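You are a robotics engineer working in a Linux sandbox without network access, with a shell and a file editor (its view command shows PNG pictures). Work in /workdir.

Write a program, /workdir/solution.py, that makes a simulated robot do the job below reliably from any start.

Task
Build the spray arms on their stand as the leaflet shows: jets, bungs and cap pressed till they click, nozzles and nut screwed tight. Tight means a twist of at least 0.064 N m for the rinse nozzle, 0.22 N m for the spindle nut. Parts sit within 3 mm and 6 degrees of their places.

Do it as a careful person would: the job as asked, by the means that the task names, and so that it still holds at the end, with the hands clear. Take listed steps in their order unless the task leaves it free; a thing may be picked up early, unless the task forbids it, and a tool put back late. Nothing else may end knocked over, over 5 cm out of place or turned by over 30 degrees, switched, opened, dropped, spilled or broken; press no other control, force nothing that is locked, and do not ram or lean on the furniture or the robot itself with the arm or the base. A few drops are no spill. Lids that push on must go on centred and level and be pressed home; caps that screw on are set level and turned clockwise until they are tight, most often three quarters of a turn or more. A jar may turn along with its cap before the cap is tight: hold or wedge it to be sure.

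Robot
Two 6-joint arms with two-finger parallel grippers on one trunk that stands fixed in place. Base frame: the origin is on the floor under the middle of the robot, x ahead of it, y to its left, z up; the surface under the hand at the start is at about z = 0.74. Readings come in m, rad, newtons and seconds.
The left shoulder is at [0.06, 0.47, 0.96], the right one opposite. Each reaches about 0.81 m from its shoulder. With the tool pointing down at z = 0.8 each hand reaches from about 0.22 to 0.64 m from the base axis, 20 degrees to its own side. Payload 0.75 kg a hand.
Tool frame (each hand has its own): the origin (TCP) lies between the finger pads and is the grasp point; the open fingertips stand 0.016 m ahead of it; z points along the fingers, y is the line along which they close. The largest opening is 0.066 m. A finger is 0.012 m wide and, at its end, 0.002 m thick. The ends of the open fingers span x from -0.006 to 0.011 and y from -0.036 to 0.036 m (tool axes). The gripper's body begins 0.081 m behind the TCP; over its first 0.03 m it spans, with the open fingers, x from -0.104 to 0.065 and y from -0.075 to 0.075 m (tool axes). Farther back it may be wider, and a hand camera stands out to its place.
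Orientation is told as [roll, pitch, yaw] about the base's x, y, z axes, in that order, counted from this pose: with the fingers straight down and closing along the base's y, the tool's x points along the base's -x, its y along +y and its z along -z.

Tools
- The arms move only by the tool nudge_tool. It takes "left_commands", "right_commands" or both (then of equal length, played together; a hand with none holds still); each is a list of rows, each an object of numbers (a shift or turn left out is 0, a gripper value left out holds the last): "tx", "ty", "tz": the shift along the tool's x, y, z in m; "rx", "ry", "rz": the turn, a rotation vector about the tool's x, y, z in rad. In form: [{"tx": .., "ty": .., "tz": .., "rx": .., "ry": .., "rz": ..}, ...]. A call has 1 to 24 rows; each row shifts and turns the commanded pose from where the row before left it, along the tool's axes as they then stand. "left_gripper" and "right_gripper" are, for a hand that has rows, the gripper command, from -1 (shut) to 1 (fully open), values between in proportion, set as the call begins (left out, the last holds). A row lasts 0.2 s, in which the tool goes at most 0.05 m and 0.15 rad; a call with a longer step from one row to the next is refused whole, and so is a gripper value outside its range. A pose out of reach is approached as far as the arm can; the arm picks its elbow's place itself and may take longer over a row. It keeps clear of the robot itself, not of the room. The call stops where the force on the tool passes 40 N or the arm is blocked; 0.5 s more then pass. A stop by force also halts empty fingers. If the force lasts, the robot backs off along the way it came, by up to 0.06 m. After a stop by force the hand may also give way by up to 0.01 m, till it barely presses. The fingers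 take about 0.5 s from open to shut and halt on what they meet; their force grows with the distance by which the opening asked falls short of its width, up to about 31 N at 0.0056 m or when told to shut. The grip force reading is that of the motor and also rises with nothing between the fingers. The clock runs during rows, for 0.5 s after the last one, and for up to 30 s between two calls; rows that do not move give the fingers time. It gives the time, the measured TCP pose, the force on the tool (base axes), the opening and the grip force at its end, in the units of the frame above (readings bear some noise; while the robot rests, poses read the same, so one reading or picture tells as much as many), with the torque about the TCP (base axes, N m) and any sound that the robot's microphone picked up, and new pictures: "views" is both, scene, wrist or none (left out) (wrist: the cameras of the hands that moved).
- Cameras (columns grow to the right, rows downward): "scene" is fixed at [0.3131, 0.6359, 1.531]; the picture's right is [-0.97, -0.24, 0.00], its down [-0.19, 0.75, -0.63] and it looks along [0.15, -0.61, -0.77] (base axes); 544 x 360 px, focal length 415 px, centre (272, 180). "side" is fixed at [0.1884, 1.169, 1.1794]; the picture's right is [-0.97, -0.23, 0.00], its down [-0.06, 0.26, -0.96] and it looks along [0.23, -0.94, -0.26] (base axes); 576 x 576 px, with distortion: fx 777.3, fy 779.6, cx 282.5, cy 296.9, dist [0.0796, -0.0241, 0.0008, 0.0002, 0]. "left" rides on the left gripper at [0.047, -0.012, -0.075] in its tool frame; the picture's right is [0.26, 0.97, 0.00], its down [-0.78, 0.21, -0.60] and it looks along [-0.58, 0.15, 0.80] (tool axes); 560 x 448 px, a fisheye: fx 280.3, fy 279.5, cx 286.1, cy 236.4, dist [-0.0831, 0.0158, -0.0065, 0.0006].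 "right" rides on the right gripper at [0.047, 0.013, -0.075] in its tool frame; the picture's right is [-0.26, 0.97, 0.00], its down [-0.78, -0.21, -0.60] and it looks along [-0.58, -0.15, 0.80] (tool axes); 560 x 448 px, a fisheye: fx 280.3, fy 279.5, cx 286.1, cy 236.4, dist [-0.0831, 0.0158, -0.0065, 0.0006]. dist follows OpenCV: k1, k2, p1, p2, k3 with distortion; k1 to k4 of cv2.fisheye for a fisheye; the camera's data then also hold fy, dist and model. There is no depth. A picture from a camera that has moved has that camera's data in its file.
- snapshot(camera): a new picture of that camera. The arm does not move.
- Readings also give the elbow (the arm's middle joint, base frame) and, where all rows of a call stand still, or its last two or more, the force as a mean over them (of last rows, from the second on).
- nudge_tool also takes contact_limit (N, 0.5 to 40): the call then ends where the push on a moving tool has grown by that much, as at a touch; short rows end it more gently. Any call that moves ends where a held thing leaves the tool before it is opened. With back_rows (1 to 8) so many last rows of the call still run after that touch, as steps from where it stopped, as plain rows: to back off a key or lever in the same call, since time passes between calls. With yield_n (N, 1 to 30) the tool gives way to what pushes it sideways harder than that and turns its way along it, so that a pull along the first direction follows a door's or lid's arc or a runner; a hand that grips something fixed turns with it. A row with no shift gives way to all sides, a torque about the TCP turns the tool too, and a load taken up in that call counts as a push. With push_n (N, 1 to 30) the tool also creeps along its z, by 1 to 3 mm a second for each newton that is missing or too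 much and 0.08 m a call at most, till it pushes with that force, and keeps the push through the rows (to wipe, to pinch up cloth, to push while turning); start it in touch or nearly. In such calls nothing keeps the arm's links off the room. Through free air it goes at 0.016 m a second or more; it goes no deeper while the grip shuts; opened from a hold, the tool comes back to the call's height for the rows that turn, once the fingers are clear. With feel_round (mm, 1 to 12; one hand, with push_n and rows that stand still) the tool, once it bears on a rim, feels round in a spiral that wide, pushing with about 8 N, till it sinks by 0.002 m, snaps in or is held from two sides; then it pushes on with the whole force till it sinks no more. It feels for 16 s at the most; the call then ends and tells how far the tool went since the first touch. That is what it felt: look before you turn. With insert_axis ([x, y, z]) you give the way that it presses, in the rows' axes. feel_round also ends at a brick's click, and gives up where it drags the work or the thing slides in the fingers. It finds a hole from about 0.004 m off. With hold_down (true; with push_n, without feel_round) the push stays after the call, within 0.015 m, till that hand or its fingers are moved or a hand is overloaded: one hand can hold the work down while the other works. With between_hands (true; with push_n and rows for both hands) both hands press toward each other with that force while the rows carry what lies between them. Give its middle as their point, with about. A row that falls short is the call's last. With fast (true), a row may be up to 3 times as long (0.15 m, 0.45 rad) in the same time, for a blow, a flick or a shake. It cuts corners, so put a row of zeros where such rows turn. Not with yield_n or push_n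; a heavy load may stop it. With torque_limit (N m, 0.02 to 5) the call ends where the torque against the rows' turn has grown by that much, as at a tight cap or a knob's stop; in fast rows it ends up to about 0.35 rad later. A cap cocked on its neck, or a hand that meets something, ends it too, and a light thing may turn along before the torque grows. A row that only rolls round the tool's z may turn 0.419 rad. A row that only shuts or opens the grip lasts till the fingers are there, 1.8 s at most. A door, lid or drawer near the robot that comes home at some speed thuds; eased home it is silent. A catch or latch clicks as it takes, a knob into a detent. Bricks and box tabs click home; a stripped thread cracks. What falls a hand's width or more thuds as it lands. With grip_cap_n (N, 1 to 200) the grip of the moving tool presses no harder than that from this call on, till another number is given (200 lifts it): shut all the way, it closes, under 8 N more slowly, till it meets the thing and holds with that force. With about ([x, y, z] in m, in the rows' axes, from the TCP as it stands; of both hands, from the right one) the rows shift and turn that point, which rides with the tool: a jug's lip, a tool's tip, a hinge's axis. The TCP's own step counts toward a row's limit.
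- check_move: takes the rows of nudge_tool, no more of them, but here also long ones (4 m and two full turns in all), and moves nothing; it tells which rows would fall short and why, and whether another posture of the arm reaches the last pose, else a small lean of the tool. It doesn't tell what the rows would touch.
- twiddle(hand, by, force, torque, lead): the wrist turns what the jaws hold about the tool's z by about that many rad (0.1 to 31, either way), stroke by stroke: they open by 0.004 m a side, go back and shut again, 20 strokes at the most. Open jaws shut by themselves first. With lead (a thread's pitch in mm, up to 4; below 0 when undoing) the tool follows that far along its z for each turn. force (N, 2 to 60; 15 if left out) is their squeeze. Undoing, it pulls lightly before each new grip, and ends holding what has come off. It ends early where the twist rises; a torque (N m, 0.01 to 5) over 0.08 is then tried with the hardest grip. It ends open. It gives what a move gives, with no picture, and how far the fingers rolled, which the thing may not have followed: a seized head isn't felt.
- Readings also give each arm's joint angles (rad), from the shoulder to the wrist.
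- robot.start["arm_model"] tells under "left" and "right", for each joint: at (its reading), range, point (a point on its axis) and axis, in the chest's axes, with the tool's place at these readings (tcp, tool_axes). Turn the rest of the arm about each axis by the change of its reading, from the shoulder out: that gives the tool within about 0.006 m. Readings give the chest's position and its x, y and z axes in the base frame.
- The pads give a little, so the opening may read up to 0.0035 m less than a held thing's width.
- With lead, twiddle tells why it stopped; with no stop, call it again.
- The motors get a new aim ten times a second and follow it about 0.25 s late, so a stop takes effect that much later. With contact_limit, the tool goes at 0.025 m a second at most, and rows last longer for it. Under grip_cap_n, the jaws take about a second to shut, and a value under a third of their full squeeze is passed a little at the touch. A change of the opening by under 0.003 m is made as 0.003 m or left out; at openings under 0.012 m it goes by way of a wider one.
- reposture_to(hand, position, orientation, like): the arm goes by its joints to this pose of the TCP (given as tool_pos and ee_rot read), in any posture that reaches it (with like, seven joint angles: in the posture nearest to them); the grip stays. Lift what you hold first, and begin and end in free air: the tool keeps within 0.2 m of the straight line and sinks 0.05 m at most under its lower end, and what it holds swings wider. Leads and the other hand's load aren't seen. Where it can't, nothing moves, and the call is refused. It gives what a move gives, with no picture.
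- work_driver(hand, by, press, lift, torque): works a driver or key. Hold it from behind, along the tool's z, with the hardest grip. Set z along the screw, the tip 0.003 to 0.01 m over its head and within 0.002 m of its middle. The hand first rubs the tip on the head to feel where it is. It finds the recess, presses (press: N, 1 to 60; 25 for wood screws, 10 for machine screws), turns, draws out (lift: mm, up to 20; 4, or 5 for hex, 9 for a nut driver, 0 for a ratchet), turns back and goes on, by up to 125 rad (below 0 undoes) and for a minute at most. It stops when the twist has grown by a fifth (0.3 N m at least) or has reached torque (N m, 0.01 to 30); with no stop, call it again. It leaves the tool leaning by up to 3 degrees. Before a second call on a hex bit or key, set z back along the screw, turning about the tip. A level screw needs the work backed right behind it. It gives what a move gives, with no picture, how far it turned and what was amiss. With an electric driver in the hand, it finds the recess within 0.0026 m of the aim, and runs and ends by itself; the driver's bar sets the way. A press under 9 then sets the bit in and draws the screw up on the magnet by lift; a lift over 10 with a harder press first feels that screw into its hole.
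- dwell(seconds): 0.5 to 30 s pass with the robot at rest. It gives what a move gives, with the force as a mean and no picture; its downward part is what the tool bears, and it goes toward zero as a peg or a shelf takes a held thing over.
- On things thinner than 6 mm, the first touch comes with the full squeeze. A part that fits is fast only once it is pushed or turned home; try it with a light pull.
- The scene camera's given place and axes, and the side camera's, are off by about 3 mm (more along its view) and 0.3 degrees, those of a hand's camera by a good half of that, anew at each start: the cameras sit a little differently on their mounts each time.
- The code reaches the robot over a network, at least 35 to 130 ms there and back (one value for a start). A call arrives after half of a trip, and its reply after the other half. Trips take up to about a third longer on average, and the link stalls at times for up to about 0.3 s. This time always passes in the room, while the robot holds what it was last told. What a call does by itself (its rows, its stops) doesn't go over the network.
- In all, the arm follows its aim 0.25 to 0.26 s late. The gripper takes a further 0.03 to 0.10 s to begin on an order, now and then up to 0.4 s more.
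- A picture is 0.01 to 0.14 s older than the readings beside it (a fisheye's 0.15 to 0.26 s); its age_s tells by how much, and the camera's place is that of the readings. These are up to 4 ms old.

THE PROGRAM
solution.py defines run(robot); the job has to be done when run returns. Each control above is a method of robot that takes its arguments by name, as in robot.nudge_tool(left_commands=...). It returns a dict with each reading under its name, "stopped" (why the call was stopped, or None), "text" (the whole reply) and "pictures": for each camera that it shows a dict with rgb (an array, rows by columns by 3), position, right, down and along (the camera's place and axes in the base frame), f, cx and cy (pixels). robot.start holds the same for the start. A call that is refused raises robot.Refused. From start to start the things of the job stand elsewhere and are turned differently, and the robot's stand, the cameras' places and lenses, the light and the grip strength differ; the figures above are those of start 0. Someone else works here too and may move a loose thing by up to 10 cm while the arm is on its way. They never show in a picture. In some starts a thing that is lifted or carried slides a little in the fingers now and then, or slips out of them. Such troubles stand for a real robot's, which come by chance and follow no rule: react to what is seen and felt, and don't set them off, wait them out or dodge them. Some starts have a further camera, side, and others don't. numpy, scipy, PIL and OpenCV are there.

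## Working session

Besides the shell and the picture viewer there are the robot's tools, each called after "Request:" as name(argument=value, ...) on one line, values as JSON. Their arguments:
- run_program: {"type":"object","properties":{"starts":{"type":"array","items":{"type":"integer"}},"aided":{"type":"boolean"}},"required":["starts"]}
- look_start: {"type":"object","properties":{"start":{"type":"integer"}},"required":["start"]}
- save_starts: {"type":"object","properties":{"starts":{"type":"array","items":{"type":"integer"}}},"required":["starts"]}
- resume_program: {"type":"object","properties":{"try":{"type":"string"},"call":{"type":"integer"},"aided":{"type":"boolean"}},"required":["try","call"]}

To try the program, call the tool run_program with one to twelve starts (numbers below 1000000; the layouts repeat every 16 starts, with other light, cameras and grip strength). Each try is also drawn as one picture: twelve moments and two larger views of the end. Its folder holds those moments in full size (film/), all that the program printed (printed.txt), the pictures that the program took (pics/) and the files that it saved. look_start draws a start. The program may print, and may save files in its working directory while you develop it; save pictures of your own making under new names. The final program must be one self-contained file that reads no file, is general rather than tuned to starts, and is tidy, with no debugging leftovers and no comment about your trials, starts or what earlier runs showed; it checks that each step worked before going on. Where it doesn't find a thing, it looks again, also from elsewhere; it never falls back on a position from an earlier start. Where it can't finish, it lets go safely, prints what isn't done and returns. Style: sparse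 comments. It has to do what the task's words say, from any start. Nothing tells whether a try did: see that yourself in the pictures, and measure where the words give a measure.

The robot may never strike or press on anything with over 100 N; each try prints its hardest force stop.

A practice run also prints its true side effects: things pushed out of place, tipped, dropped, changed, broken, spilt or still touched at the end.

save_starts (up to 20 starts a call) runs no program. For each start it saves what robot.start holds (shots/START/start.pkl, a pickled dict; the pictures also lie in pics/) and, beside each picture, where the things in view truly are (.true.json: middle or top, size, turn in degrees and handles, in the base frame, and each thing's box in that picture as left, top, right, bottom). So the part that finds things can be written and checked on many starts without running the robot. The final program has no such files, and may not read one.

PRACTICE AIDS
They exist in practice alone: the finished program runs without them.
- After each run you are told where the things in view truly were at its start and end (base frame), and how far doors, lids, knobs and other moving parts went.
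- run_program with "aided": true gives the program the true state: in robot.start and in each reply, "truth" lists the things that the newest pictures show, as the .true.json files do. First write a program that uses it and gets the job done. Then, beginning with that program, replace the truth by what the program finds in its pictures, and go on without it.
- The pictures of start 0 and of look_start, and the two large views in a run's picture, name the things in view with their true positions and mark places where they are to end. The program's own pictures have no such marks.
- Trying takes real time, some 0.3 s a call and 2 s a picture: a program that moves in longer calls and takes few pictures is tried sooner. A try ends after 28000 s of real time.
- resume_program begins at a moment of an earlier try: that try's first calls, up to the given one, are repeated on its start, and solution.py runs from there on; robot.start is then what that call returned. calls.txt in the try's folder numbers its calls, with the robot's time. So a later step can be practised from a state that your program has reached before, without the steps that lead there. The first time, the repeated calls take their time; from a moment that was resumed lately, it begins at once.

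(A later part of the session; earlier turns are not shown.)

```bash
cd /workdir && cat src/i_world.py src/h_look.py
```

```text
class Goal:
    """A part's place on the stand: on the spindle, or in a hole of the bar that is its carrier."""

    def __init__(self, kind, z, yaw=0.0, x=0, carrier=None):
        self.kind, self.carrier = kind, carrier
        self.local = flat(x * MM, 0, z * MM, yaw)
        self.entry = kind.stem if carrier else SPINDLE - z * MM
        self.filled, self.done, self.proud, self.wound, self.tries = False, False, 0.0, 0.0, 0


def leaflet():
    wide, narrow = Goal(WIDE, 32), Goal(NARROW, 70, np.pi / 2)
    return [[Goal(RING, 24)], [wide],
            [Goal(JET, 10, x=k * x, carrier=wide) for x in (40, 72, 104) for k in (-1, 1)],
            [Goal(BUNG, 10, x=k * 136, carrier=wide) for k in (-1, 1)],
            [Goal(SPACER, 50)], [narrow],
            [Goal(NOZZLE, 6, x=k * x, carrier=narrow) for x in (58, 118) for k in (-1, 1)],
            [Goal(RING, 84)], [Goal(NUT, 92)], [Goal(CAP, 111)]]


def hand_balls(opening, held=None):
    """Balls (x, y, z, radius in the tool's frame) that enclose the fingers, the gripper's body and what is held."""
    finger = [(x, side * (y + opening / 2 / MM), z, r) for side in (-1, 1) for z, y, r, xs in (
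        (14.6, 1.1, 1.1, (-0.5, 3.4, 7.3)), (10, 2.4, 2.3, (-1.5, 3.3, 8)), (3, 4.4, 3.5, (-3, 2.5, 8)),
        (-6, 7, 5, (-5, 1.5, 8)), (-18, 10.5, 7.5, (-8, 0.5, 9)), (-34, 14.5, 10, (-13, -1, 11)),
        (-52, 15, 11, (-18, -1, 16)), (-70, 15, 11, (-18, -1, 16))) for x in xs]
    body = [(x, y, -91, 14) for x in np.linspace(-96, 57, 8) for y in np.linspace(-67, 67, 7)]
    balls = np.array(finger + body + [(47, -12, -80, 14), (47, 12, -80, 14), (0, 0, -150, 60), (0, 0, -200, 60)]) * MM
    if held:
        kind = held.kind
        xs = np.linspace(-0.5, 0.5, 15 if kind.length else 1) * kind.length
        centres = apply(held.T, np.outer(xs, EX) + EZ * kind.height / 2)
        balls = np.vstack([balls, np.c_[centres, 0.55 * max(kind.width, kind.height) + 0.1 * np.abs(xs)]])
    return balls


class World:
    """What is known of the table and the things on it."""

    CELL = 4 * MM
    XS, YS = np.arange(0.1, 0.95, CELL), np.arange(-0.75, 0.75, CELL)

    def __init__(self):
        self.stand, self.trays, self.loose, self.phantoms, self.mishaps = None, [], [], [], []
        self.steps = leaflet()
        self.goals = [goal for step in self.steps for goal in step]
        self.inland = self.leeway = np.ones((len(self.XS), len(self.YS)), np.float32)

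    def pose(self, goal):
        return (self.pose(goal.carrier) if goal.carrier else self.stand.T) @ goal.local

    def seated(self, goal):
        return Thing(goal.kind, raised(self.pose(goal), goal.proud))

    def columns(self, without=None):
        things = [self.stand] + self.trays + [self.seated(g) for g in self.goals if g.filled] + self.loose
        return np.vstack([np.zeros((0, 7))] + [t.columns() for t in things if t and t is not without])

    def floor(self, P, kind=None):
        """The height of the table, tray or plate, or of a ring's peg."""
        columns = np.vstack([thing.columns() for thing in [self.stand] + self.trays])
        broad = (columns[:, 4] > 50 * MM) | ((columns[:, 5] == 13 * MM) & (kind is RING))
        return np.where(beside(columns[broad], P) < 0, columns[broad, 6], TABLE).max(-1)

    def lookup(self, chart, P):
        i, j = (np.clip(np.round((P[..., k] - v[0]) / self.CELL), 0, len(v) - 1).astype(int)
                for k, v in enumerate((self.XS, self.YS)))
        return chart[i, j]

    def map_table(self, eyes):
        """Charts how far each spot lies from the end of the bare table, and from what stands on its far side."""
        P = sheet(self.XS, self.YS, TABLE)
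        (wood,), seen = chart(eyes, P, ["wood"])
        ours = beside(np.vstack([t.columns()[:1] for t in [self.stand] + self.trays]), P).min(-1) < 8 * MM
        other = ndimage.binary_opening(np.pad(((wood < 0.55) | (seen < 0.003)) & ~ours, 6, "edge"), np.ones((11, 11)))
        other = other[6:-6, 6:-6]
        tall = other & (P[..., 0] > 0.58) & (np.abs(P[..., 1]) < 0.4) | (P[..., 0] > 0.9)
        self.inland, self.leeway = ((ndimage.distance_transform_edt(~m) - ndimage.distance_transform_edt(m)) * self.CELL
                                    for m in (other, tall))

    def clearance(self, T, balls, without=None):
        """The least gap between the balls, at each of the tool poses, and anything else."""
        C = (balls[:, :3] @ T[:, :3, :3].transpose(0, 2, 1) + T[:, None, :3, 3] + EZ * 2 * MM).astype(np.float32)
        radius, height = np.broadcast_to(np.float32(balls[:, 3]), C.shape[:2]), C[..., 2] - TABLE
        trunk = np.minimum(outside(C[..., 0] - 0.19, C[..., 2] - 0.875), C[..., 0] - 0.157)
        gaps = np.minimum(np.minimum(height, trunk), self.lookup(self.leeway, C) + 0.3 * height + 10 * MM) - radius
        columns = self.columns(without)
        for column in columns[beside(columns, T[:, :3, 3]).min(0, initial=1) < 0.25]:
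            near = C[..., 2] - radius < column[6] + 25 * MM
            P = C[near]
            gaps[near] = np.minimum(gaps[near], outside(beside(column[None], P)[:, 0], P[:, 2] - column[6]) - radius[near])
        return gaps.min(1)

    def dislike(self, T):
        """How much each of the tool poses resembles those in which something went wrong."""
        return sum((norm(T[:, :2, 3] - bad[:2, 3], axis=1) < 0.02) * np.exp(8 * ((T * bad)[:, :3, :3].sum((1, 2)) - 3))
                   for bad in self.mishaps[-6:])

    def shade(self, eye):
        """Masks the fingers, and all that stands higher than a loose part."""
        solids = eye.arm.fingers(eye.opening)
        for x, y, yaw, a, b, r, top in self.columns():
            if top > TABLE + 33 * MM:
                corners = np.stack(grid((-a - r, a + r), (-b - r, b + r), (TABLE + 25 * MM, top)), 1)
                C = apply(inv(eye.T) @ flat(x, y, 0, yaw), corners)
                solids += [C] * int(C[:, 2].min() > 5 * MM)
        eye.mask(solids)

    def fit_stand(self, eye, T, shift, sway=1.0, covers=(), without=None):
        """Fits the stand, with what is built on it, near the pose T. It may be off by shift, the camera by sway.

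        The fit's frames are the poses of the stand and the bars as the arm finds them in its present posture.
        """
        filled = [g for g in self.goals if g.filled and g is not without]
        bars = [g for g in filled if g.kind.length]
        shapes = [kind.shape.with_parts((g.kind.shape, g.local[:3, 3] + EZ * g.proud) for g in filled
                                        if g.carrier is carrier and g not in bars)
                  for carrier, kind in [(None, STAND)] + [(g, g.kind) for g in bars]]

        def pose(x, k):
            S = inv(moved(eye.T, x[:6])) @ T @ flat(x[6], x[7], 0, x[8])
            return S @ bars[k - 1].local @ flat(*x[5 + 4 * k:9 + 4 * k]) if k else S

        def others(x, k):
            return [(shape, pose(x, i)) for i, shape in enumerate(shapes) if i != k]

        sights = [Sight(eye, shape, lambda x, k=k: pose(x, k), lambda x, k=k: others(x, k) + list(covers))
                  for k, shape in enumerate(shapes)]
        spread = [2 * MM * sway] * 3 + [0.008 * sway] * 3 + [shift, shift, 6 * shift]
        fit = Fit(sights, spread + [0.5 * MM, 0.5 * MM, 1.2 * MM, 0.012] * len(bars)).search().refine()
        fit.T = T @ flat(fit.x[6], fit.x[7], 0, fit.x[8])
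        fit.frames = {carrier: eye.T @ pose(fit.x, k) for k, carrier in enumerate([None] + bars)}
        fit.covers = others(fit.x, None)
        return fit

    def find_stand(self, eye, sway=1.0):
        """Its pose anywhere in the picture, turned the way nearest to how it last stood."""
        last = heading(self.stand.T[:3, 0]) if self.stand else 0.0
        fits = [self.fit_stand(eye, flat(*T[:3, 3], last + wrap(heading(T[:3, 0]) + k * np.pi / 2 - last, np.pi)),
                               5 * MM, sway) for T in plate_places([eye], STAND, 3) for k in (0, 1)]
        fit = max(fits, key=lambda fit: fit.share * (fit.count > 100))
        return Thing(STAND, fit.T) if fit.share > 0.62 and fit.count > 100 else None

    def find_trays(self, eyes):
        def collars(views, kind, T):
            fit = fit_in(views, kind, T, (MM, MM, MM, 0.002, 0.002, 0.005), 600)
            return np.concatenate([s.hit[s.weight == 0.6] for s in fit.sights] + [[0]]).mean(), kind, fit.T

        found = []
        for T in plate_places(eyes, TRAY, 5):
            views = best_views(eyes, T[:3, 3], 3)
            rim = fit_in(views, TRAY, T, (4 * MM, 4 * MM, 2 * MM, 0.005, 0.005, 0.03))
            if rim.share > 0.72 and rim.count > 130 and all(norm(rim.T[:3, 3] - f[0][2][:3, 3]) > 0.15 for f in found):
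                found.append([max((collars(views, kind, rim.T @ frame(R=spin(2, a))) for a in (0, np.pi)),
                                  key=lambda c: c[0]) for kind in TRAYS])
            if len(found) == 2:
                break
        best = max(([f[k] for f, k in zip(found, order)] for order in ((0, 1), (1, 0))), key=lambda c: sum(t[0] for t in c))
        if len(best) >= len(self.trays):
            self.trays = [Thing(kind, flat(*T[:2, 3], TABLE, heading(T[:3, 0]))) for _, kind, T in best]

    def find_bar(self, eyes, kind):
        fits = [fit_in(best_views(eyes, T[:3, 3], 3), kind, raised(T, self.floor(T[:3, 3]) - TABLE),
                       (4 * MM, 4 * MM, 2 * MM, 0.02, 0.02, 0.03)) for T in plate_places(eyes, kind, 3)]
        fit = max(fits, key=lambda fit: fit.share * (fit.count > 150))
        return [Thing(kind, fit.T)] if fit.share > 0.75 and fit.count > 150 else []

    def find_round(self, eyes, kind, P, like, count):
        """Up to so many more parts of the kind on the sheet P; the doubtful ones come last."""
        allowed, found = self.lookup(self.inland, P) > 5 * MM, []
        for column in self.columns():
            if column[6] > TABLE + 17.5 * MM:
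                allowed &= beside(column[None], np.float32(P))[..., 0] > 2 * MM
        charts = [lambda z=z: circle_scores(eyes, P + EZ * z * MM, kind) for z in {SPACER: [7], RING: [5, -5]}.get(kind, [])]
        for score in (make() for make in charts + [lambda: blob_scores(like, kind.width / 2 / (P[1, 0, 0] - P[0, 0, 0]))]):
            for p in peaks(score * allowed, 7, count + 4):
                sure = [part for _, part in found if part.trust]
                views = best_views(eyes, P[p], 3)
                if len(sure) == count:
                    return sure
                if score[p] < 0.15 or not views or any(
                        norm((P[p] - t.middle)[:2]) < 0.45 * t.kind.width for t in sure + self.mistakes(kind)):
                    continue
                fit = identify(views, kind, P[p], self.floor(P[p], kind))
                part = Thing(kind, fit.T, int(credible(fit, kind))).rested()
                rivals = [t for _, t in found] + [t for t in self.loose if t.kind is kind]
                if credible(fit, kind, 0.15) and all(norm(part.middle - t.middle) > 0.7 * kind.width for t in rivals):
                    found.append((fit.score + part.trust, part))
        return [part for _, part in sorted(found, key=lambda f: -f[0])][:count]

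    def mistakes(self, kind):
        return [thing for thing in self.phantoms if thing.kind is kind]

    def wanted(self, kind):
        return sum(g.kind is kind and not g.filled for g in self.goals)

    def find_parts(self, eyes):
        """Lists the loose parts anew."""
        self.loose = []
        for eye in eyes:
            self.shade(eye)
        for kind in (WIDE, NARROW):
            self.loose += self.find_bar(eyes, kind) if self.wanted(kind) else []
        P = sheet(np.arange(0.2, 0.8, 1.5 * MM), np.arange(-0.62, 0.56, 1.5 * MM), TABLE + 14 * MM)
        kinds = [kind for kind in (JET, NOZZLE, CAP, NUT, BUNG, RING, SPACER) if self.wanted(kind)]
        for kind, like in zip(kinds, chart(eyes, P, [kind.colour for kind in kinds])[0]):
            self.loose += self.find_round(eyes, kind, P, like, self.wanted(kind))

    def find_again(self, eyes, part):
        """Replaces a loose part by what the pictures show at or near its place."""
        kind, (x, y, _) = part.kind, part.middle
        self.loose.remove(part)
        for eye in eyes:
            self.shade(eye)
        if kind.length:
            found = self.find_bar(eyes, kind)
        else:
            fit = identify(eyes, kind, part.middle, self.floor(part.middle, kind), part.T[:3, 2])
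            found = [Thing(kind, fit.T).rested()]
            if not credible(fit, kind, 0.08) or any(norm(found[0].middle - t.middle) < 0.7 * kind.width for t in self.loose):
                steps = np.arange(-0.13, 0.13, 1.5 * MM)
                P = sheet(x + steps, y + steps, TABLE + 14 * MM)
                found = [t for t in self.find_round(eyes, kind, P, chart(eyes, P, [kind.colour])[0][0], 1) if t.trust]
        self.loose += [Thing(kind, t.T, 2) for t in found]
        self.phantoms += [] if found else [part]


def credible(fit, kind, mercy=0.0):
    return fit.count > 25 and fit.share > 0.68 - mercy and fit.cover > (-0.4 if kind is SPACER else 0.15) - 2 * mercy
def sheet(xs, ys, z):
    return np.stack(np.meshgrid(xs, ys, [z], indexing="ij"), -1)[:, :, 0]


def peaks(score, size, count):
    found = np.argwhere(score == ndimage.maximum_filter(score, size))
    return [tuple(p) for p in found[np.argsort(-score[tuple(found.T)])[:count]]]


def plate_places(eyes, kind, count, cell=4 * MM):
    """Likely poses of a flat oblong that shows more of its tint than what lies round it."""
    P = sheet(np.arange(0.2, 0.9, cell), np.arange(-0.7, 0.7, cell), TABLE + kind.height + 2 * MM)
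    slope, views = 0, 1e-6
    for eye in eyes:
        uv = eye.project(P)
        colour = cv2.GaussianBlur(np.log(eye.sample(eye.rgb, uv) + 8) @ np.float32(kind.colour), (0, 0), 1.0)
        seen = cv2.erode((eye.sample(eye.room, uv) > 1).astype(np.uint8), np.ones((3, 3)))[..., None]
        g = np.stack(np.gradient(colour), -1) * seen
        slope, views = slope + g / (norm(g, axis=2, keepdims=True) + 0.015), views + seen
    slope = cv2.GaussianBlur((slope / views).astype(np.float32), (0, 0), 1.2)
    half = kind.length / 2, kind.width / 2
    best, turned = np.zeros(P.shape[:2]), np.zeros(P.shape[:2])
    for yaw in np.arange(0, np.pi / (2 if half[0] == half[1] else 1), 3 * DEG):
        score = np.zeros(P.shape[:2], np.float32)
        for k in range(4):
            out, side = along(yaw + k * np.pi / 2)[:2], along(yaw + (k + 1) * np.pi / 2)[:2]
            inward = slope @ np.float32(-out / 40)
            for s in np.linspace(-0.85, 0.85, 10):
                offset = out * half[k % 2] + s * side * half[1 - k % 2]
                score += np.roll(inward, np.round(-offset / cell).astype(int), (0, 1))
        turned[score > best] = yaw
        best = np.maximum(best, score)
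    return [flat(*P[p][:2], TABLE, turned[p]) for p in peaks(best, 15, count)]


def best_views(eyes, point, count):
    """The pictures that show the point, the nearest and steepest first."""
    def worth(eye):
        d = eye.T[:3, 3] - point
        room = eye.sample(eye.room, eye.project(point))[0] * norm(d) / eye.f[0]
        return min(room / (25 * MM), 1) * d[2] / (d @ d) * (apply(inv(eye.T), point)[2] > 0)
    return [eye for eye in sorted(eyes, key=worth)[::-1][:count] if worth(eye) > 0]


def fit_in(eyes, kind, T, spread, tries=2500):
    """Fits a thing's pose to several pictures, each of which may be off a little."""
    def pose(x):
        return moved(T @ kind.middle, x) @ inv(kind.middle)

    def sight(eye, k):
        camera = inv(eye.T)
        return Sight(eye, kind.shape, lambda x: camera @ pose(x[:6] + np.r_[x[k:k + 2], 0, 0, 0, 0]))

    play = [0.7 * MM if len(eyes) > 1 else 1e-6] * 2 * len(eyes)
    fit = Fit([sight(eye, 6 + 2 * k) for k, eye in enumerate(eyes)], np.r_[spread, play]).search(tries=tries).refine()
    fit.T = pose(fit.x[:6])
    return fit


def ramp(v, low, high):
    return np.clip((v - low) * (1 / (high - low)), 0, 1)


def colour_gain(seen):
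    """The gain for each colour that gives the stand's plate its usual look; seen pairs pictures with the stand in them."""
    P = np.stack(grid(*[np.linspace(-0.1, 0.1, 15)] * 2, [6 * MM]), 1)
    spots = [(eye, eye.project(apply(stand.T, P))) for eye, stand in seen]
    found = np.vstack([eye.sample(eye.rgb, uv)[eye.clear(uv)] for eye, uv in spots])
    return (np.array([130, 140, 146]) / (np.median(found, 0) + 8)).astype(np.float32)


def likeness(colours, rgb, gain):
    """How much each pixel looks like each of the named colours, from 0 to 1."""
    r, g, b = (np.log((rgb[..., k] + 8) * gain[k]) for k in range(3))
    red, yellow, glare = r - g, g - b, ramp(rgb[..., 1], 228, 250)
    grey = ramp(r - b, 0.28, 0.16) * ramp(r - b, -0.1, -0.03) * ramp(np.abs(red), 0.2, 0.1)
    rules = {
        "blue": lambda: ramp(b - r, 0.25, 0.6) * ramp(yellow, -0.1, -0.25),
        "red": lambda: ramp(red, 0.4, 0.7),
        "brass": lambda: ramp(yellow, 0.3, 0.55) * ramp(red, -0.15, -0.05) * ramp(red, 0.6, 0.45),
        "black": lambda: (ramp(r - b, 0.42, 0.28) * ramp(r - b, -0.1, -0.03) * ramp(np.abs(red), 0.22, 0.14)
                          * ramp(g + r - b, 5.35, 5.15) * (1 - glare)),
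        "grey": lambda: np.maximum(grey, glare * ramp(yellow, 0.15, 0.08)),
        "white": lambda: np.maximum(grey * ramp(g, 4.85, 5.1), glare * ramp(yellow, 0.15, 0.08)),
        "wood": lambda: np.maximum(ramp(yellow, 0.09, 0.16) * ramp(g, 4.1, 4.4), 0.8 * ramp(rgb[..., 1], 246, 252))}
    return [rules[colour]() for colour in colours]


def weights(eye, P):
    """Where a sheet of points lies in the picture, and how well it is seen there."""
    uv, d = eye.project(P[::4, ::4]), eye.T[:3, 3] - P[::4, ::4]
    coarse = np.float32(np.dstack([uv, (0.2 * d[..., 2] / (d * d).sum(-1)) ** 2]))
    fine = cv2.warpAffine(coarse, np.eye(2, 3) * 4, P.shape[1::-1], borderMode=cv2.BORDER_REPLICATE)
    return fine[..., :2], fine[..., 2] * (eye.sample(eye.room, fine[..., :2]) > 3)


def chart(eyes, P, colours):
    """The likeness of a sheet of points to each colour, as a mean over the pictures, and how well they are seen."""
    total, weight = np.zeros((len(colours),) + P.shape[:2], np.float32), 1e-4
    for eye in eyes:
        uv, w = weights(eye, P)
        seen, weight = w > 0.003, weight + w * (w > 0.003)
        for layer, like in zip(total, likeness(colours, eye.sample(eye.rgb, uv)[seen], eye.arm.gain)):
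            layer[seen] += w[seen] * like
    return total / weight, weight


def disc(radius, size):
    steps = np.arange(-size, size + 1)
    return np.clip(radius + 0.5 - np.hypot(*np.meshgrid(steps, steps)), 0, 1).astype(np.float32)


def blob_scores(like, radius):
    """How much each cell of a chart looks like the middle of a spot of this radius."""
    inner, outer = (disc(r, int(radius) + 7) for r in (0.9 * radius, radius + 6))
    outer -= disc(radius + 2, int(radius) + 7)
    return cv2.filter2D(like, -1, inner / inner.sum() - 0.8 * outer / outer.sum())


def circle_scores(eyes, P, kind):
    """How much the sheet looks like the rim and the bore of the kind's top."""
    cell, field, weight = P[1, 0, 0] - P[0, 0, 0], 0, 0.05
    for eye in eyes:
        uv, w = weights(eye, P)
        gx, gy = np.gradient(eye.sample(eye.tone[..., 1], uv))
        field, weight = field + w * (gx + 1j * gy) ** 2 / (gx * gx + gy * gy + 60), weight + w
    steps = np.arange(-int(kind.width / cell), int(kind.width / cell) + 1) * cell
    z = steps[:, None] + 1j * steps + 1e-9
    rims = sum(np.exp(-((np.abs(z) - d / 2) / cell) ** 2) / d for d in (kind.width, kind.bore))
    kernel, field = rims / rims.sum() * (z / np.abs(z)) ** 2, field / weight
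    return cv2.filter2D(field.real, -1, kernel.real) + cv2.filter2D(field.imag, -1, kernel.imag)


def postures(kind):
    """The ways in which a round part can rest: its attitude and the height of its middle."""
    ways = [(np.eye(3), kind.height / 2)]
    if not kind.bore:
        ways.append((spin(0, np.pi), kind.height / 2))
    if kind.height > 0.7 * kind.width:
        ways += [(spin(2, a) @ spin(1, np.pi / 2), kind.width / 2) for a in np.arange(0, 6.2, np.pi / 6)]
    return ways


def silhouette(eye, kind, T, P):
    origin = apply(inv(T), eye.T[:3, 3])
    behind = 2 * apply(inv(T), P.reshape(-1, 3)) - origin
    return np.float32(kind.shape.hides(origin, np.float32(behind)).reshape(P.shape[:2]))


def identify(eyes, kind, point, floor, known=None):
    """The best fit of a loose round part near the point, over all its postures; known is its axis as last seen."""
    reach, cell = 8, 1.25 * MM
    steps = np.arange(-22 - reach, 23 + reach) * cell
    P = sheet(point[0] + steps, point[1] + steps, floor + 10 * MM)
    cues = []
    for eye in eyes:
        uv = eye.project(P)
        cues.append((likeness([kind.colour], eye.sample(eye.rgb, uv), eye.arm.gain)[0] - 0.35) * (eye.sample(eye.room, uv) > 1))

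    def guess(R, height):
        T = frame((point[0], point[1], floor + height), R) @ inv(kind.middle)
        score = sum(cv2.matchTemplate(cue, silhouette(eye, kind, T, P[reach:-reach, reach:-reach]), cv2.TM_CCORR)
                    for eye, cue in zip(eyes, cues))
        shift = np.array(np.unravel_index(score.argmax(), score.shape)) - reach
        return score.max(), moved(T, np.r_[shift * cell * (not kind.bore or R[2, 2] < 0.5), 0, 0, 0, 0])

    def fitted(T):
        lean = (0.1, 0.1, 0.2) if abs(T[2, 2]) < 0.5 else (0.06, 0.06, 0.001)
        fit = fit_in(eyes, kind, T, (3 * MM if kind.bore else 2 * MM,) * 2 + (1.3 * MM,) + lean, 600)
        fit.cover = sum((cue * silhouette(eye, kind, fit.T, P)).sum() for eye, cue in zip(eyes, cues)) / full
        fit.score = fit.share + 0.4 * np.clip(fit.cover, -0.5, 1.5) - 0.12 * (T[2, 2] < 0.5 and not kind.stem)
        fit.score += 0.06 * (known is not None and known @ fit.T[:3, 2] > 0.8)
        return fit

    guesses = sorted((guess(*posture) for posture in postures(kind)), key=lambda g: -g[0])
    standing, lying = ([T for _, T in guesses if (abs(T[2, 2]) > 0.5) == up] for up in (True, False))
    full = 1 + 0.65 * sum((silhouette(eye, kind, standing[0], P) * (cue != 0)).sum() for eye, cue in zip(eyes, cues))
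    fits = [fitted(T) for T in standing + lying[:2]]
    if kind.stem:
        T, head = max(fits[2:], key=lambda fit: fit.score).T, frame(EZ * (kind.height + kind.stem) / 2)
        fits.append(fitted(T @ head @ frame(R=spin(0, np.pi)) @ inv(head)))
    return max(fits, key=lambda fit: fit.score)
```

```bash
cd /workdir && cat src/f_models.py exp/dbg.py; cat lg.py sh.sh ld.py
```

```text
SPINDLE, SPINDLE_STEP = 121 * MM, 91.3 * MM


def finger_shape():
    s = Shape()
    for a, b, step, weight in (((-0.5, 0, 15.7), (7.2, 0, 15.7), 0.8, 1.5),
                               ((-2.42, 0.19, 13), (-23.4, 6, -45), 2, 1),
                               ((8.59, 3.01, 13.5), (16.89, 21, -28), 2, 1),
                               ((1.74, 1.95, -8), (-26.95, 6.16, -45), 3, 0.3),
                               ((2.99, 2.56, -8), (7.62, 4.54, -30), 3, 0.5)):
        s.line(np.array(a) * MM, np.array(b) * MM, step * MM, weight)
    return s


def stand_shape():
    """The low cradles lie on the x axis, the high ones on the y axis."""
    s = Shape()
    half, top = 110 * MM, 6 * MM
    corners = np.array([(1, 1, 0), (-1, 1, 0), (-1, -1, 0), (1, -1, 0), (1, 1, 0)]) * half
    s.path(corners + EZ * top, step=5 * MM)
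    s.path(corners, step=5 * MM, weight=0.4)
    s.box(corners[2], corners[0] + EZ * top)
    s.column((0, 0), (half, half), 0, top)
    for u, v, wide, outer, inner, seat, ear in ((EX, EY, 21.3, 21.7, 17.4, 30, 39.7), (EY, EX, 15.4, 15.9, 11.2, 68, 77.8)):
        for end in (-1, 1):
            def at(a, b, z):
                return (end * u * (89.25 + 5.85 * a) + v * b + EZ * z) * MM
            s.box(at(-1, -wide, 6), at(1, wide, seat))
            s.column(at(0, 0, 0), at(1, outer, 0) - at(0, 0, 0), 0, ear * MM)
            for k in (-1, 1):
                s.box(at(-1, k * wide, seat), at(1, k * (inner + wide) / 2, (seat + ear) / 2))
                for b, z, weight in ((outer, ear, 1), (inner, seat, 1), (wide, 6, 0.5)):
                    s.line(at(-1, k * b, z), at(1, k * b, z), 3 * MM, weight)
                s.line(at(k, -inner, seat), at(k, inner, seat))
                s.line(at(k, -wide, 6), at(k, wide, 6), weight=0.5)
                for a in (-1, 1):
                    s.path([at(a, k * wide, 6), at(a, k * wide, seat), at(a, k * outer, ear), at(a, k * inner, seat)])
    s.drum(21.6 * MM, top, 21.6 * MM, 18.5 * MM, n=3, weight=0.5)
    s.drum(19.2 * MM, 18.5 * MM, 19.2 * MM, 22.4 * MM, n=0)
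    s.drum(5.85 * MM, 22.4 * MM, 5.85 * MM, 91.3 * MM, n=16, weight=0.5)
    s.drum(4.9 * MM, 91.3 * MM, 4.9 * MM, 119.8 * MM, n=8, weight=0.5)
    for r, z, n, weight in ((21.6, 6, 24, 0.5), (21.6, 18.5, 24, 0.5), (19.2, 22.5, 36, 1), (5.85, 91.3, 12, 0.5),
                            (3.9, 120.7, 12, 1)):
        s.circle(r * MM, z * MM, n=n, weight=weight)
    s.column((0, 0), (0, 0), 21.6 * MM, 23 * MM)
    s.column((0, 0), (0, 0), 5.85 * MM, SPINDLE)
    return s


def lathe(profile, marks=(), faint=()):
    """A round thing from its outline (radius, height in mm) and further circles that show on it."""
    s = Shape()
    outline = np.array(profile) * MM
    for (r0, z0), (r1, z1) in zip(outline, outline[1:]):
        if z1 > z0:
            s.drum(r0, z0, r1, z1, n=int((z1 - z0) / (1.8 * MM)))
    for k, (r, z) in enumerate(list(profile) + list(marks)):
        s.circle(r * MM, z * MM, n=int(np.clip(3 * r, 10, 32)), weight=0.25 if k in faint else 1.0)
    return s


def bar(length, width, height, holes):
    s = Shape()
    x, y, h = length / 2 * MM, width / 2 * MM, height * MM
    corners = np.array([(x, y, 0), (-x, y, 0), (-x, -y, 0), (x, -y, 0), (x, y, 0)])
    s.box(corners[2], corners[0] + EZ * h)
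    s.column((0, 0), (x, y), 0, h)
    s.path(corners + EZ * h, step=5 * MM)
    s.path(corners, step=5 * MM, weight=0.3)
    s.circle(6.3 * MM, h, n=16)
    for at, r in holes:
        for end in (-1, 1):
            s.circle(r * MM, h, (end * at * MM, 0), n=14)
    return s


def tray(collars, pegs=()):
    s = Shape()
    x, y, r, z = 163 * MM, 99.7 * MM, 13 * MM, 4.5 * MM
    for k, (u, v) in enumerate(((1, 1), (-1, 1), (-1, -1), (1, -1))):
        s.circle(r, z, (u * (x - r), v * (y - r)), 4, arc=(k * np.pi / 2, (k + 1) * np.pi / 2))
    s.box((-x, -y, 0), (x, y, 4 * MM))
    s.column((0, 0), (x, y), 0, 4 * MM)
    for k in (-1, 1):
        s.line((r - x, k * y, z), (x - r, k * y, z), 7 * MM)
        s.line((k * x, r - y, z), (k * x, y - r, z), 7 * MM)
        s.column((0, k * (y - 2.5 * MM)), (x - 3 * MM, 0), 3 * MM, 11 * MM)
        s.column((k * (x - 2.5 * MM), 0), (0, y - 3 * MM), 3 * MM, 11 * MM)
    for a, b, outer, inner in np.reshape(collars, (-1, 4)) * MM:
        s.drum(outer, 4 * MM, outer, 13 * MM, (a, b), 0)
        s.column((a, b), (0, 0), outer, 13 * MM)
        s.circle(outer, 13 * MM, (a, b), 14, 0.6)
        s.circle(inner, 13 * MM, (a, b), 10, 0.6)
        s.circle(outer, 4 * MM, (a, b), 14, 0.3)
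    for at in np.reshape(pegs, (-1, 2)) * MM:
        s.column(at, (0, 0), 13 * MM, 11 * MM)
        s.column(at, (0, 0), 5 * MM, 17 * MM)
    return s


class Kind:
    """A kind of thing, with sizes in mm and its frame in the middle of its underside.

    It is gripped at the height hold, and sits higher by loose until it is pressed till it clicks (N) or screwed tight (N m).
    """

    def __init__(self, name, colour, shape, width, height, length=0, hold=0, stem=0, bore=0, squeeze=10, loose=0, pitch=0,
                 weight=0, click=0, tight=0):
        self.name, self.colour, self.shape, self.weight, self.click, self.tight = name, colour, shape, weight, click, tight
        self.width, self.height, self.length, self.hold, self.stem, self.bore, self.squeeze, self.loose, self.pitch = (
            v * MM for v in (width, height, length, hold, stem, bore, squeeze, loose, pitch))
        self.middle = frame(EZ * self.height / 2)


def plug(tip, stem, head, crown, marks=()):
    return lathe([(tip, 0), (stem, 2.4), (stem, 8), (head, 8), (head, 19), (crown, 21)], marks, [1])


JET = Kind("jet", "blue", plug(2.8, 4.1, 7.45, 5.5, [(2.4, 21)]), 15, 21, hold=15.5, stem=8, loose=1.4, click=20)
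BUNG = Kind("bung", "black", plug(4.5, 5.8, 10.9, 9), 22, 21, hold=15.5, stem=8, loose=1.4, click=20)
NOZZLE = Kind("nozzle", "brass", plug(2.6, 3.9, 9.45, 7.5, [(1, 21)]), 19, 21, hold=15.5, stem=8, loose=2.8, pitch=1,
              tight=0.064)
RING = Kind("ring", "white", lathe([(16, 0), (16, 8)], [(6.4, 8)]), 32, 8, hold=4, bore=12.8)
SPACER = Kind("spacer", "grey", lathe([(10.6, 0), (10.6, 20)], [(6.8, 20)], [0]), 21.5, 20, hold=10, bore=13.6)
NUT = Kind("nut", "black", lathe([(14, 0), (14, 4), (17.3, 4), (17.3, 15.3), (16.3, 16)], [(5.5, 16)], [0, 1, 3]), 35, 16,
           hold=10, squeeze=6, loose=9.5, pitch=1.6, tight=0.22)
CAP = Kind("cap", "red", lathe([(8.8, 0), (8.8, 8.4), (9, 12.4), (7, 14.4), (3, 15.8)], (), [3, 4]), 18, 16, hold=6.5,
           squeeze=3.6, loose=1, click=11)
WIDE = Kind("wide arm", (-1, 0, 1), bar(300, 32.3, 18, [(40, 4.3), (72, 4.3), (104, 4.3), (136, 6.1)]), 32, 18, 300,
            hold=8, weight=4.6)
NARROW = Kind("narrow arm", (-1, 0, 1), bar(264, 20.2, 14, [(58, 4.1), (118, 4.1)]), 20, 14, 264, hold=6.5, weight=2)
STAND = Kind("stand", (-1, 0, 0.8), stand_shape(), 220, 6, 220)
TRAY = Kind("tray", (1, -1.4, 0), tray([]), 200, 4, 326)
TRAYS = (Kind("tray", None, tray([(x, y, 8.6, 4.7) for x in (-75, -25, 25) for y in (-59.5, -14.5)]
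                                 + [(80, y, 10.5, 6.6) for y in (-59.5, -14.5)]), 200, 4, 326),
         Kind("tray", None, tray([(x, y, 8.1, 4.5) for x in (-100, -55) for y in (60, 12)], [(0, 64), (0, 10)]), 200, 4, 326))


class Thing:
    """A thing and its pose. trust is 0 where that is a guess, 1 where it was seen from afar and 2 from close by."""

    def __init__(self, kind, T, trust=1):
        self.kind, self.T, self.trust = kind, T, trust

    @property
    def middle(self):
        return apply(self.T, EZ * self.kind.height / 2)

    @property
    def lying(self):
        return abs(self.T[2, 2]) < 0.6

    @property
    def bottom(self):
        return apply(self.T, self.kind.shape.points)[:, 2].min()

    @property
    def level_axis(self):
        """Its axis as it would be on a level floor."""
        return along(heading(self.T[:3, 2])) if self.lying else EZ * np.sign(self.T[2, 2])

    def rested(self):
        """The same thing, set level if it nearly is."""
        R = turn_between(self.T[:3, 2], self.level_axis)
        if norm(turn_of(R)) > 0.1:
            return self
        return Thing(self.kind, frame(self.middle, R @ self.T[:3, :3]) @ inv(self.kind.middle), self.trust)

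    def columns(self):
        """Rows of x, y, heading, half length, half width, rounding and top."""
        kind, (x, y, z) = self.kind, self.middle
        if kind.length:
            rows = np.array(kind.shape.columns)
            rows[:, :2] = apply(self.T, rows[:, :3])[:, :2]
            rows[:, 2] = heading(self.T[:3, 0])
            rows[:, 6] += self.T[2, 3] + abs(self.T[2, 0]) * kind.length / 2
            return rows
        r, h = kind.width / 2, kind.height / 2
        if self.lying:
            return np.array([(x, y, heading(self.T[:3, 2]), h - 3 * MM, r - 3 * MM, 3 * MM, z + r)])
        return np.array([(x, y, 0, 0, 0, r, z + h)])


def beside(columns, P):
    """The level distance of each point from each column, negative inside."""
    x, y, yaw, a, b, r, _ = columns.T.astype(P.dtype)
    dx, dy = P[..., :1] - x, P[..., 1:2] - y
    u, v = np.abs(dx * np.cos(yaw) + dy * np.sin(yaw)) - a, np.abs(dy * np.cos(yaw) - dx * np.sin(yaw)) - b
    return outside(u, v) - r


def outside(u, v):
    return np.sqrt(np.maximum(u, 0) ** 2 + np.maximum(v, 0) ** 2) + np.minimum(np.maximum(u, v), 0)
import pickle,time,sys,os,traceback,functools
np.set_printoptions(precision=1,suppress=True,linewidth=250)
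class D: calls=0; depth=0; job=None; t=0; quiet=0; n=0; truth=[]; log=None; pic=0
def say(*a): _print('  '*D.depth+' '.join(map(str,a)),file=D.log,flush=True)
def names():
    g=globals(); out={id(v):k for k,v in g.items() if isinstance(v,Kind) or (isinstance(v,type) and v.__module__==Kind.__module__)}
    out.update({id(t):'TRAYS[%d]'%i for i,t in enumerate(TRAYS)}); return out
class Pk(pickle.Pickler):
    def persistent_id(s,o):
        if o is D.robot: return 'D.robot'
        if isinstance(o,dict) and 'rgb' in o: return 'None'
        return s.names.get(id(o))
class Un(pickle.Unpickler):
    def persistent_load(s,k): return eval(k)
def dump(o,f):
    with open(f,'wb') as h: p=Pk(h); p.names=names(); p.dump(o)
def tiltof(T): return round(np.arcsin(np.clip(-T[2,0],-1,1))/DEG)
def nice(v):
    if isinstance(v,Arm): return v.side[0].upper()
    if isinstance(v,Goal): return 'goal %s x%d z%d'%(v.kind.name,v.local[0,3]*1e3,v.local[2,3]*1e3)
    if isinstance(v,Thing): return '%s(%.0f,%.0f,%.0f t%.0f h%.0f tr%d)'%(v.kind.name,*v.middle*1e3,np.arccos(np.clip(v.T[2,2],-1,1))/DEG,heading(v.T[:3,2 if v.lying else 0])/DEG,v.trust)
    if isinstance(v,Station): return nice(v.thing)
    if isinstance(v,Kind): return v.name
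    if isinstance(v,np.ndarray) and v.shape==(4,4): return '[%.0f,%.0f,%.0f y%.0f t%d]'%(*v[:3,3]*1e3,heading(v[:3,1])/DEG-90,tiltof(v))
    if isinstance(v,(list,tuple)): return '['+','.join(map(nice,v[:8]))+']' if len(v)<9 else '[%d]'%len(v)
    if isinstance(v,(Eye,Fit,World)): return ''
    if isinstance(v,np.ndarray): return str(v*1e3)
    if isinstance(v,float): return '%.3g'%v
    return str(v)
def traced(owner,name,after=None,quiet=False):
    f=getattr(owner,name) if owner else globals()[name]
    @functools.wraps(f)
    def g(*a,**k):
        say('%s %s  @%d %.0fs'%(name,' '.join(nice(v) for v in a[bool(owner):]),D.calls,D.t)); D.depth+=1; D.quiet+=quiet
        try:
            r=f(*a,**k)
            if after: after(r,*a)
            return r
        except Exception as e:
            if not hasattr(e,'told'): e.told=1; say('!!',type(e).__name__,str(e)[:300])
            raise
        finally: D.depth-=1; D.quiet-=quiet
    if owner: setattr(owner,name,g)
    else: globals()[name]=g
def overlay(fit,name):
    eye=fit.sights[0].eye; pts=[]
    for g in fit.sights:
        if g.eye is eye and hasattr(g,'hit') and len(g.hit)==len(g.P) and len(g.P): pts+=list(zip(g.pixels(fit.x),g.hit))
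    if not pts: return
    U=np.array([p[0] for p in pts]); lo=np.maximum(U.min(0)-25,0).astype(int); hi=np.minimum(U.max(0)+25,eye.size).astype(int); s=min(400/max(hi-lo),4)
    im=cv2.resize(eye.tone[lo[1]:hi[1],lo[0]:hi[0],::-1],None,fx=s,fy=s,interpolation=cv2.INTER_CUBIC)
    for uv,hit in pts: cv2.circle(im,tuple(np.round((uv-lo+.5)*s*4-2).astype(int).tolist()),4,(0,230,0) if hit else (0,0,255),-1,cv2.LINE_AA,2)
    cv2.imwrite(name,im)
_refine=Fit.refine
def refine(s,*a):
    _refine(s,*a)
    if not D.quiet:
        f=sys._getframe(1); who=f.f_code.co_name
        if who in('fit_in','fitted'): who=f.f_back.f_code.co_name
        D.pic+=1; say('fit#%d %s %.2f %d'%(D.pic,who,s.share,s.count),s.x[:(9 if who=='fit_stand' else 6)]*1e3,(s.x[9:]*1e3 if who=='fit_stand' and len(s.x)>9 else ''))
        if s.share<.68 or who=='behold': overlay(s,'f%03d_%s.jpg'%(D.pic,who))
    return s
Fit.refine=refine
def spy(robot):
    class Spy:
        Refused=robot.Refused; start=robot.start
        def __getattr__(s,name):
            def call(**k):
                D.calls+=1; r=getattr(robot,name)(**k); D.t=r.get('time',D.t)
                if r.get('truth'): D.truth=r['truth']
                if r.get('heard') or r.get('stopped'): say('heard',r.get('heard'),'stopped',str(r.get('stopped'))[:160],'@%d'%D.calls)
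                extra=[l for l in r['text'].split('\n') if 'short' in l or 'reach' in l]
                if extra: say('text',extra[0][:200])
                return r
            return call
    return Spy()
def truth_near(kind,p,r=.02):
    return [(np.round(np.array(t['centre'])*1e3,1).tolist(),t['tilt'],t['yaw']) for t in D.truth if kind.name.split()[0] in t['name'] and norm(np.array(t['centre'][:2])-p[:2])<r]
def hand(a): r=a.reply; return 'w%.1f g%.0f F%s'%(a.opening*1e3,r[a.side+'_grip_force'],np.round(r[a.side+'_contact_force']))
_twist=Arm.twist
def twist(a):
    t=_twist(a); say('twist %.3f'%t,hand(a),(apply(a.pose,PAD)-D.point)*1e3); return t
Arm.twist=twist
_settle=Arm.settle
def settle(a,goal,point,*k,**kw):
    D.point=apply(goal,point); D.track=[]; D.tp=point; first=(D.point-apply(a.pose,point))*1e3; _settle(a,goal,point,*k,**kw); say('settle',*(D.track or [first,'ok'])); D.track=None
Arm.settle=settle
_follow=Arm.follow
def follow(a,*k,**kw):
    _follow(a,*k,**kw)
    if D.track is not None: D.track.append((D.point-apply(a.pose,D.tp))*1e3)
Arm.follow=follow; D.track=None; D.seat=None
_sink=Arm.sink
def sink(a,point,depth):
    _sink(a,point,depth)
    if D.seat is not None: say('sunk',apply(inv(D.seat)@a.pose,point)*1e3)
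Arm.sink=sink
_insert=Job.insert
def insert(j,a,g,seat,f):
    D.seat=seat
    try: return _insert(j,a,g,seat,f)
    finally: D.seat=None
Job.insert=insert
_lead_to=Arm.lead_to
def lead_to(a,*k):
    p=apply(a.pose,PAD); _lead_to(a,*k); say('lead',(apply(a.pose,PAD)-p)*1e3,hand(a))
Arm.lead_to=lead_to
_grip=Arm.grip
def grip(a,o,*k,**kw): _grip(a,o,*k,**kw); say('grip %.1f'%(o*1e3),hand(a))
Arm.grip=grip
def parts(r,j,*a): say('stand',nice(j.world.stand),'trays',nice(j.world.trays)); say(' '.join(nice(t) for t in j.world.loose))
traced(Hands,'survey',parts,True); traced(Hands,'search',parts,True)
traced(Hands,'inspect',lambda r,j,p:say('->',nice(j.world.loose[-1:]),'lost' if p in j.world.phantoms else ''),True)
traced(Hands,'seek_stand',lambda r,j,*a:say('->',nice(j.world.stand)),True)
traced(Hands,'pick',lambda r,j,a,s,g:say('->',r,nice(a.pose),'cost %.1f'%s.cost[j.arms.index(a),g]))
traced(Hands,'set_down'); traced(Hands,'recover')
traced(Job,'haul',lambda r,j:say('->',nice(j.world.stand),'strain %.1f'%strain(j.world,j.arms,j.world.stand.T))); traced(Job,'pull'); traced(Job,'place'); traced(Job,'press_again'); traced(Job,'screw'); traced(Arm,'feel_down')
traced(Job,'insert',lambda r,j,a,g,seat,f:say('->',r,apply(inv(seat)@a.pose,j.held.T[:3,3])*1e3,nice(a.pose),hand(a)))
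traced(Job,'examine',lambda r,j,a,g:say('=> filled',g.filled,'done',g.done,'proud %.1f'%(g.proud*1e3),truth_near(g.kind,j.world.seated(g).middle)))
traced(None,'best_stroke',lambda r,*a:say('->',nice(r)))
traced(None,'best_haul',lambda r,*a:say('->',nice(r)))
_attempt=Job.attempt
def attempt(j,action,*a):
    D.n+=1; dump((j,D.calls,D.pic),'s%03d.pkl'%D.n); say('--- s%03d call %d t %.0f cpu %.0f'%(D.n,D.calls,D.t,time.process_time())); return _attempt(j,action,*a)
Job.attempt=attempt
_print=print
def print(*a,**k):
    if k or not isinstance(a[0],Exception): _print(*a,**k)
RESUME=None
def run(robot):
    D.log=open('log.txt','w'); D.robot=spy(robot)
    try:
        if RESUME:
            job,D.calls,D.pic=Un(open('/workdir/runs/%s/s%03d.pkl'%RESUME,'rb')).load(); D.n=RESUME[1]-1
            job.survey=lambda:None
            if RESUME[1]>2: job.haul=lambda:None
            Job.survey,Job.haul=job.__dict__.pop('survey') and (lambda s:None),(lambda s:None) if job.__dict__.pop('haul',0) else Job.haul
        else: job=Job(D.robot)
        if RESUME and RESUME[1]>2: job.first_heading=0
        job.build(); job.attempt(job.park)
        undone=[g.kind.name for g in job.world.goals if not g.done]; say('END',undone,D.t); print('undone',undone,'t %.0f'%D.t)
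    except Exception:
        say(traceback.format_exc()); print(traceback.format_exc()[-600:])
import sys,re,glob
# summary of mishaps per run
for d in sorted(glob.glob('runs/%s_start*'%sys.argv[1]),key=lambda s:int(s.split('start')[1])):
    L=open(d+'/log.txt').read().split('\n'); print('==',d,L[-2][:100]); s=''; act=''
    for l in L:
        if l.startswith('--- s'): s=l.split()[1]
        elif l and l[0]!=' ': act=l[:45].split('  @')[0]
        if '!!' in l or l.startswith('search') or 'filled False' in l or re.search(r'-> False',l) or l.startswith('press_again') or 'feel_down' in l or 'lost' in l or l.strip().startswith('seek_stand'):
            print('  ',s,act,'|',l.strip()[:110])
#!/bin/bash
awk -v a="--- $2" -v b="--- $3" 'index($0,a)==1{p=1} index($0,b)==1{p=0} p' /workdir/runs/$1/log.txt | cut -c1-${4:-140}
import pickle,sys,importlib.util
def load(run,n,mod=None):
    if mod is None:
        spec=importlib.util.spec_from_file_location('sol_'+run,'/workdir/runs/%s/solution.py'%run); mod=importlib.util.module_from_spec(spec); spec.loader.exec_module(mod)
    class Un(pickle.Unpickler):
        def persistent_load(s,k): return None if k=='D.robot' else eval(k,mod.__dict__)
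        def find_class(s,m,name): return getattr(mod,name) if hasattr(mod,name) and m not in('numpy',) and not m.startswith('numpy') else super().find_class(m,name)
    return Un(open('/workdir/runs/%s/s%03d.pkl'%(run,n),'rb')).load()[0],mod
```

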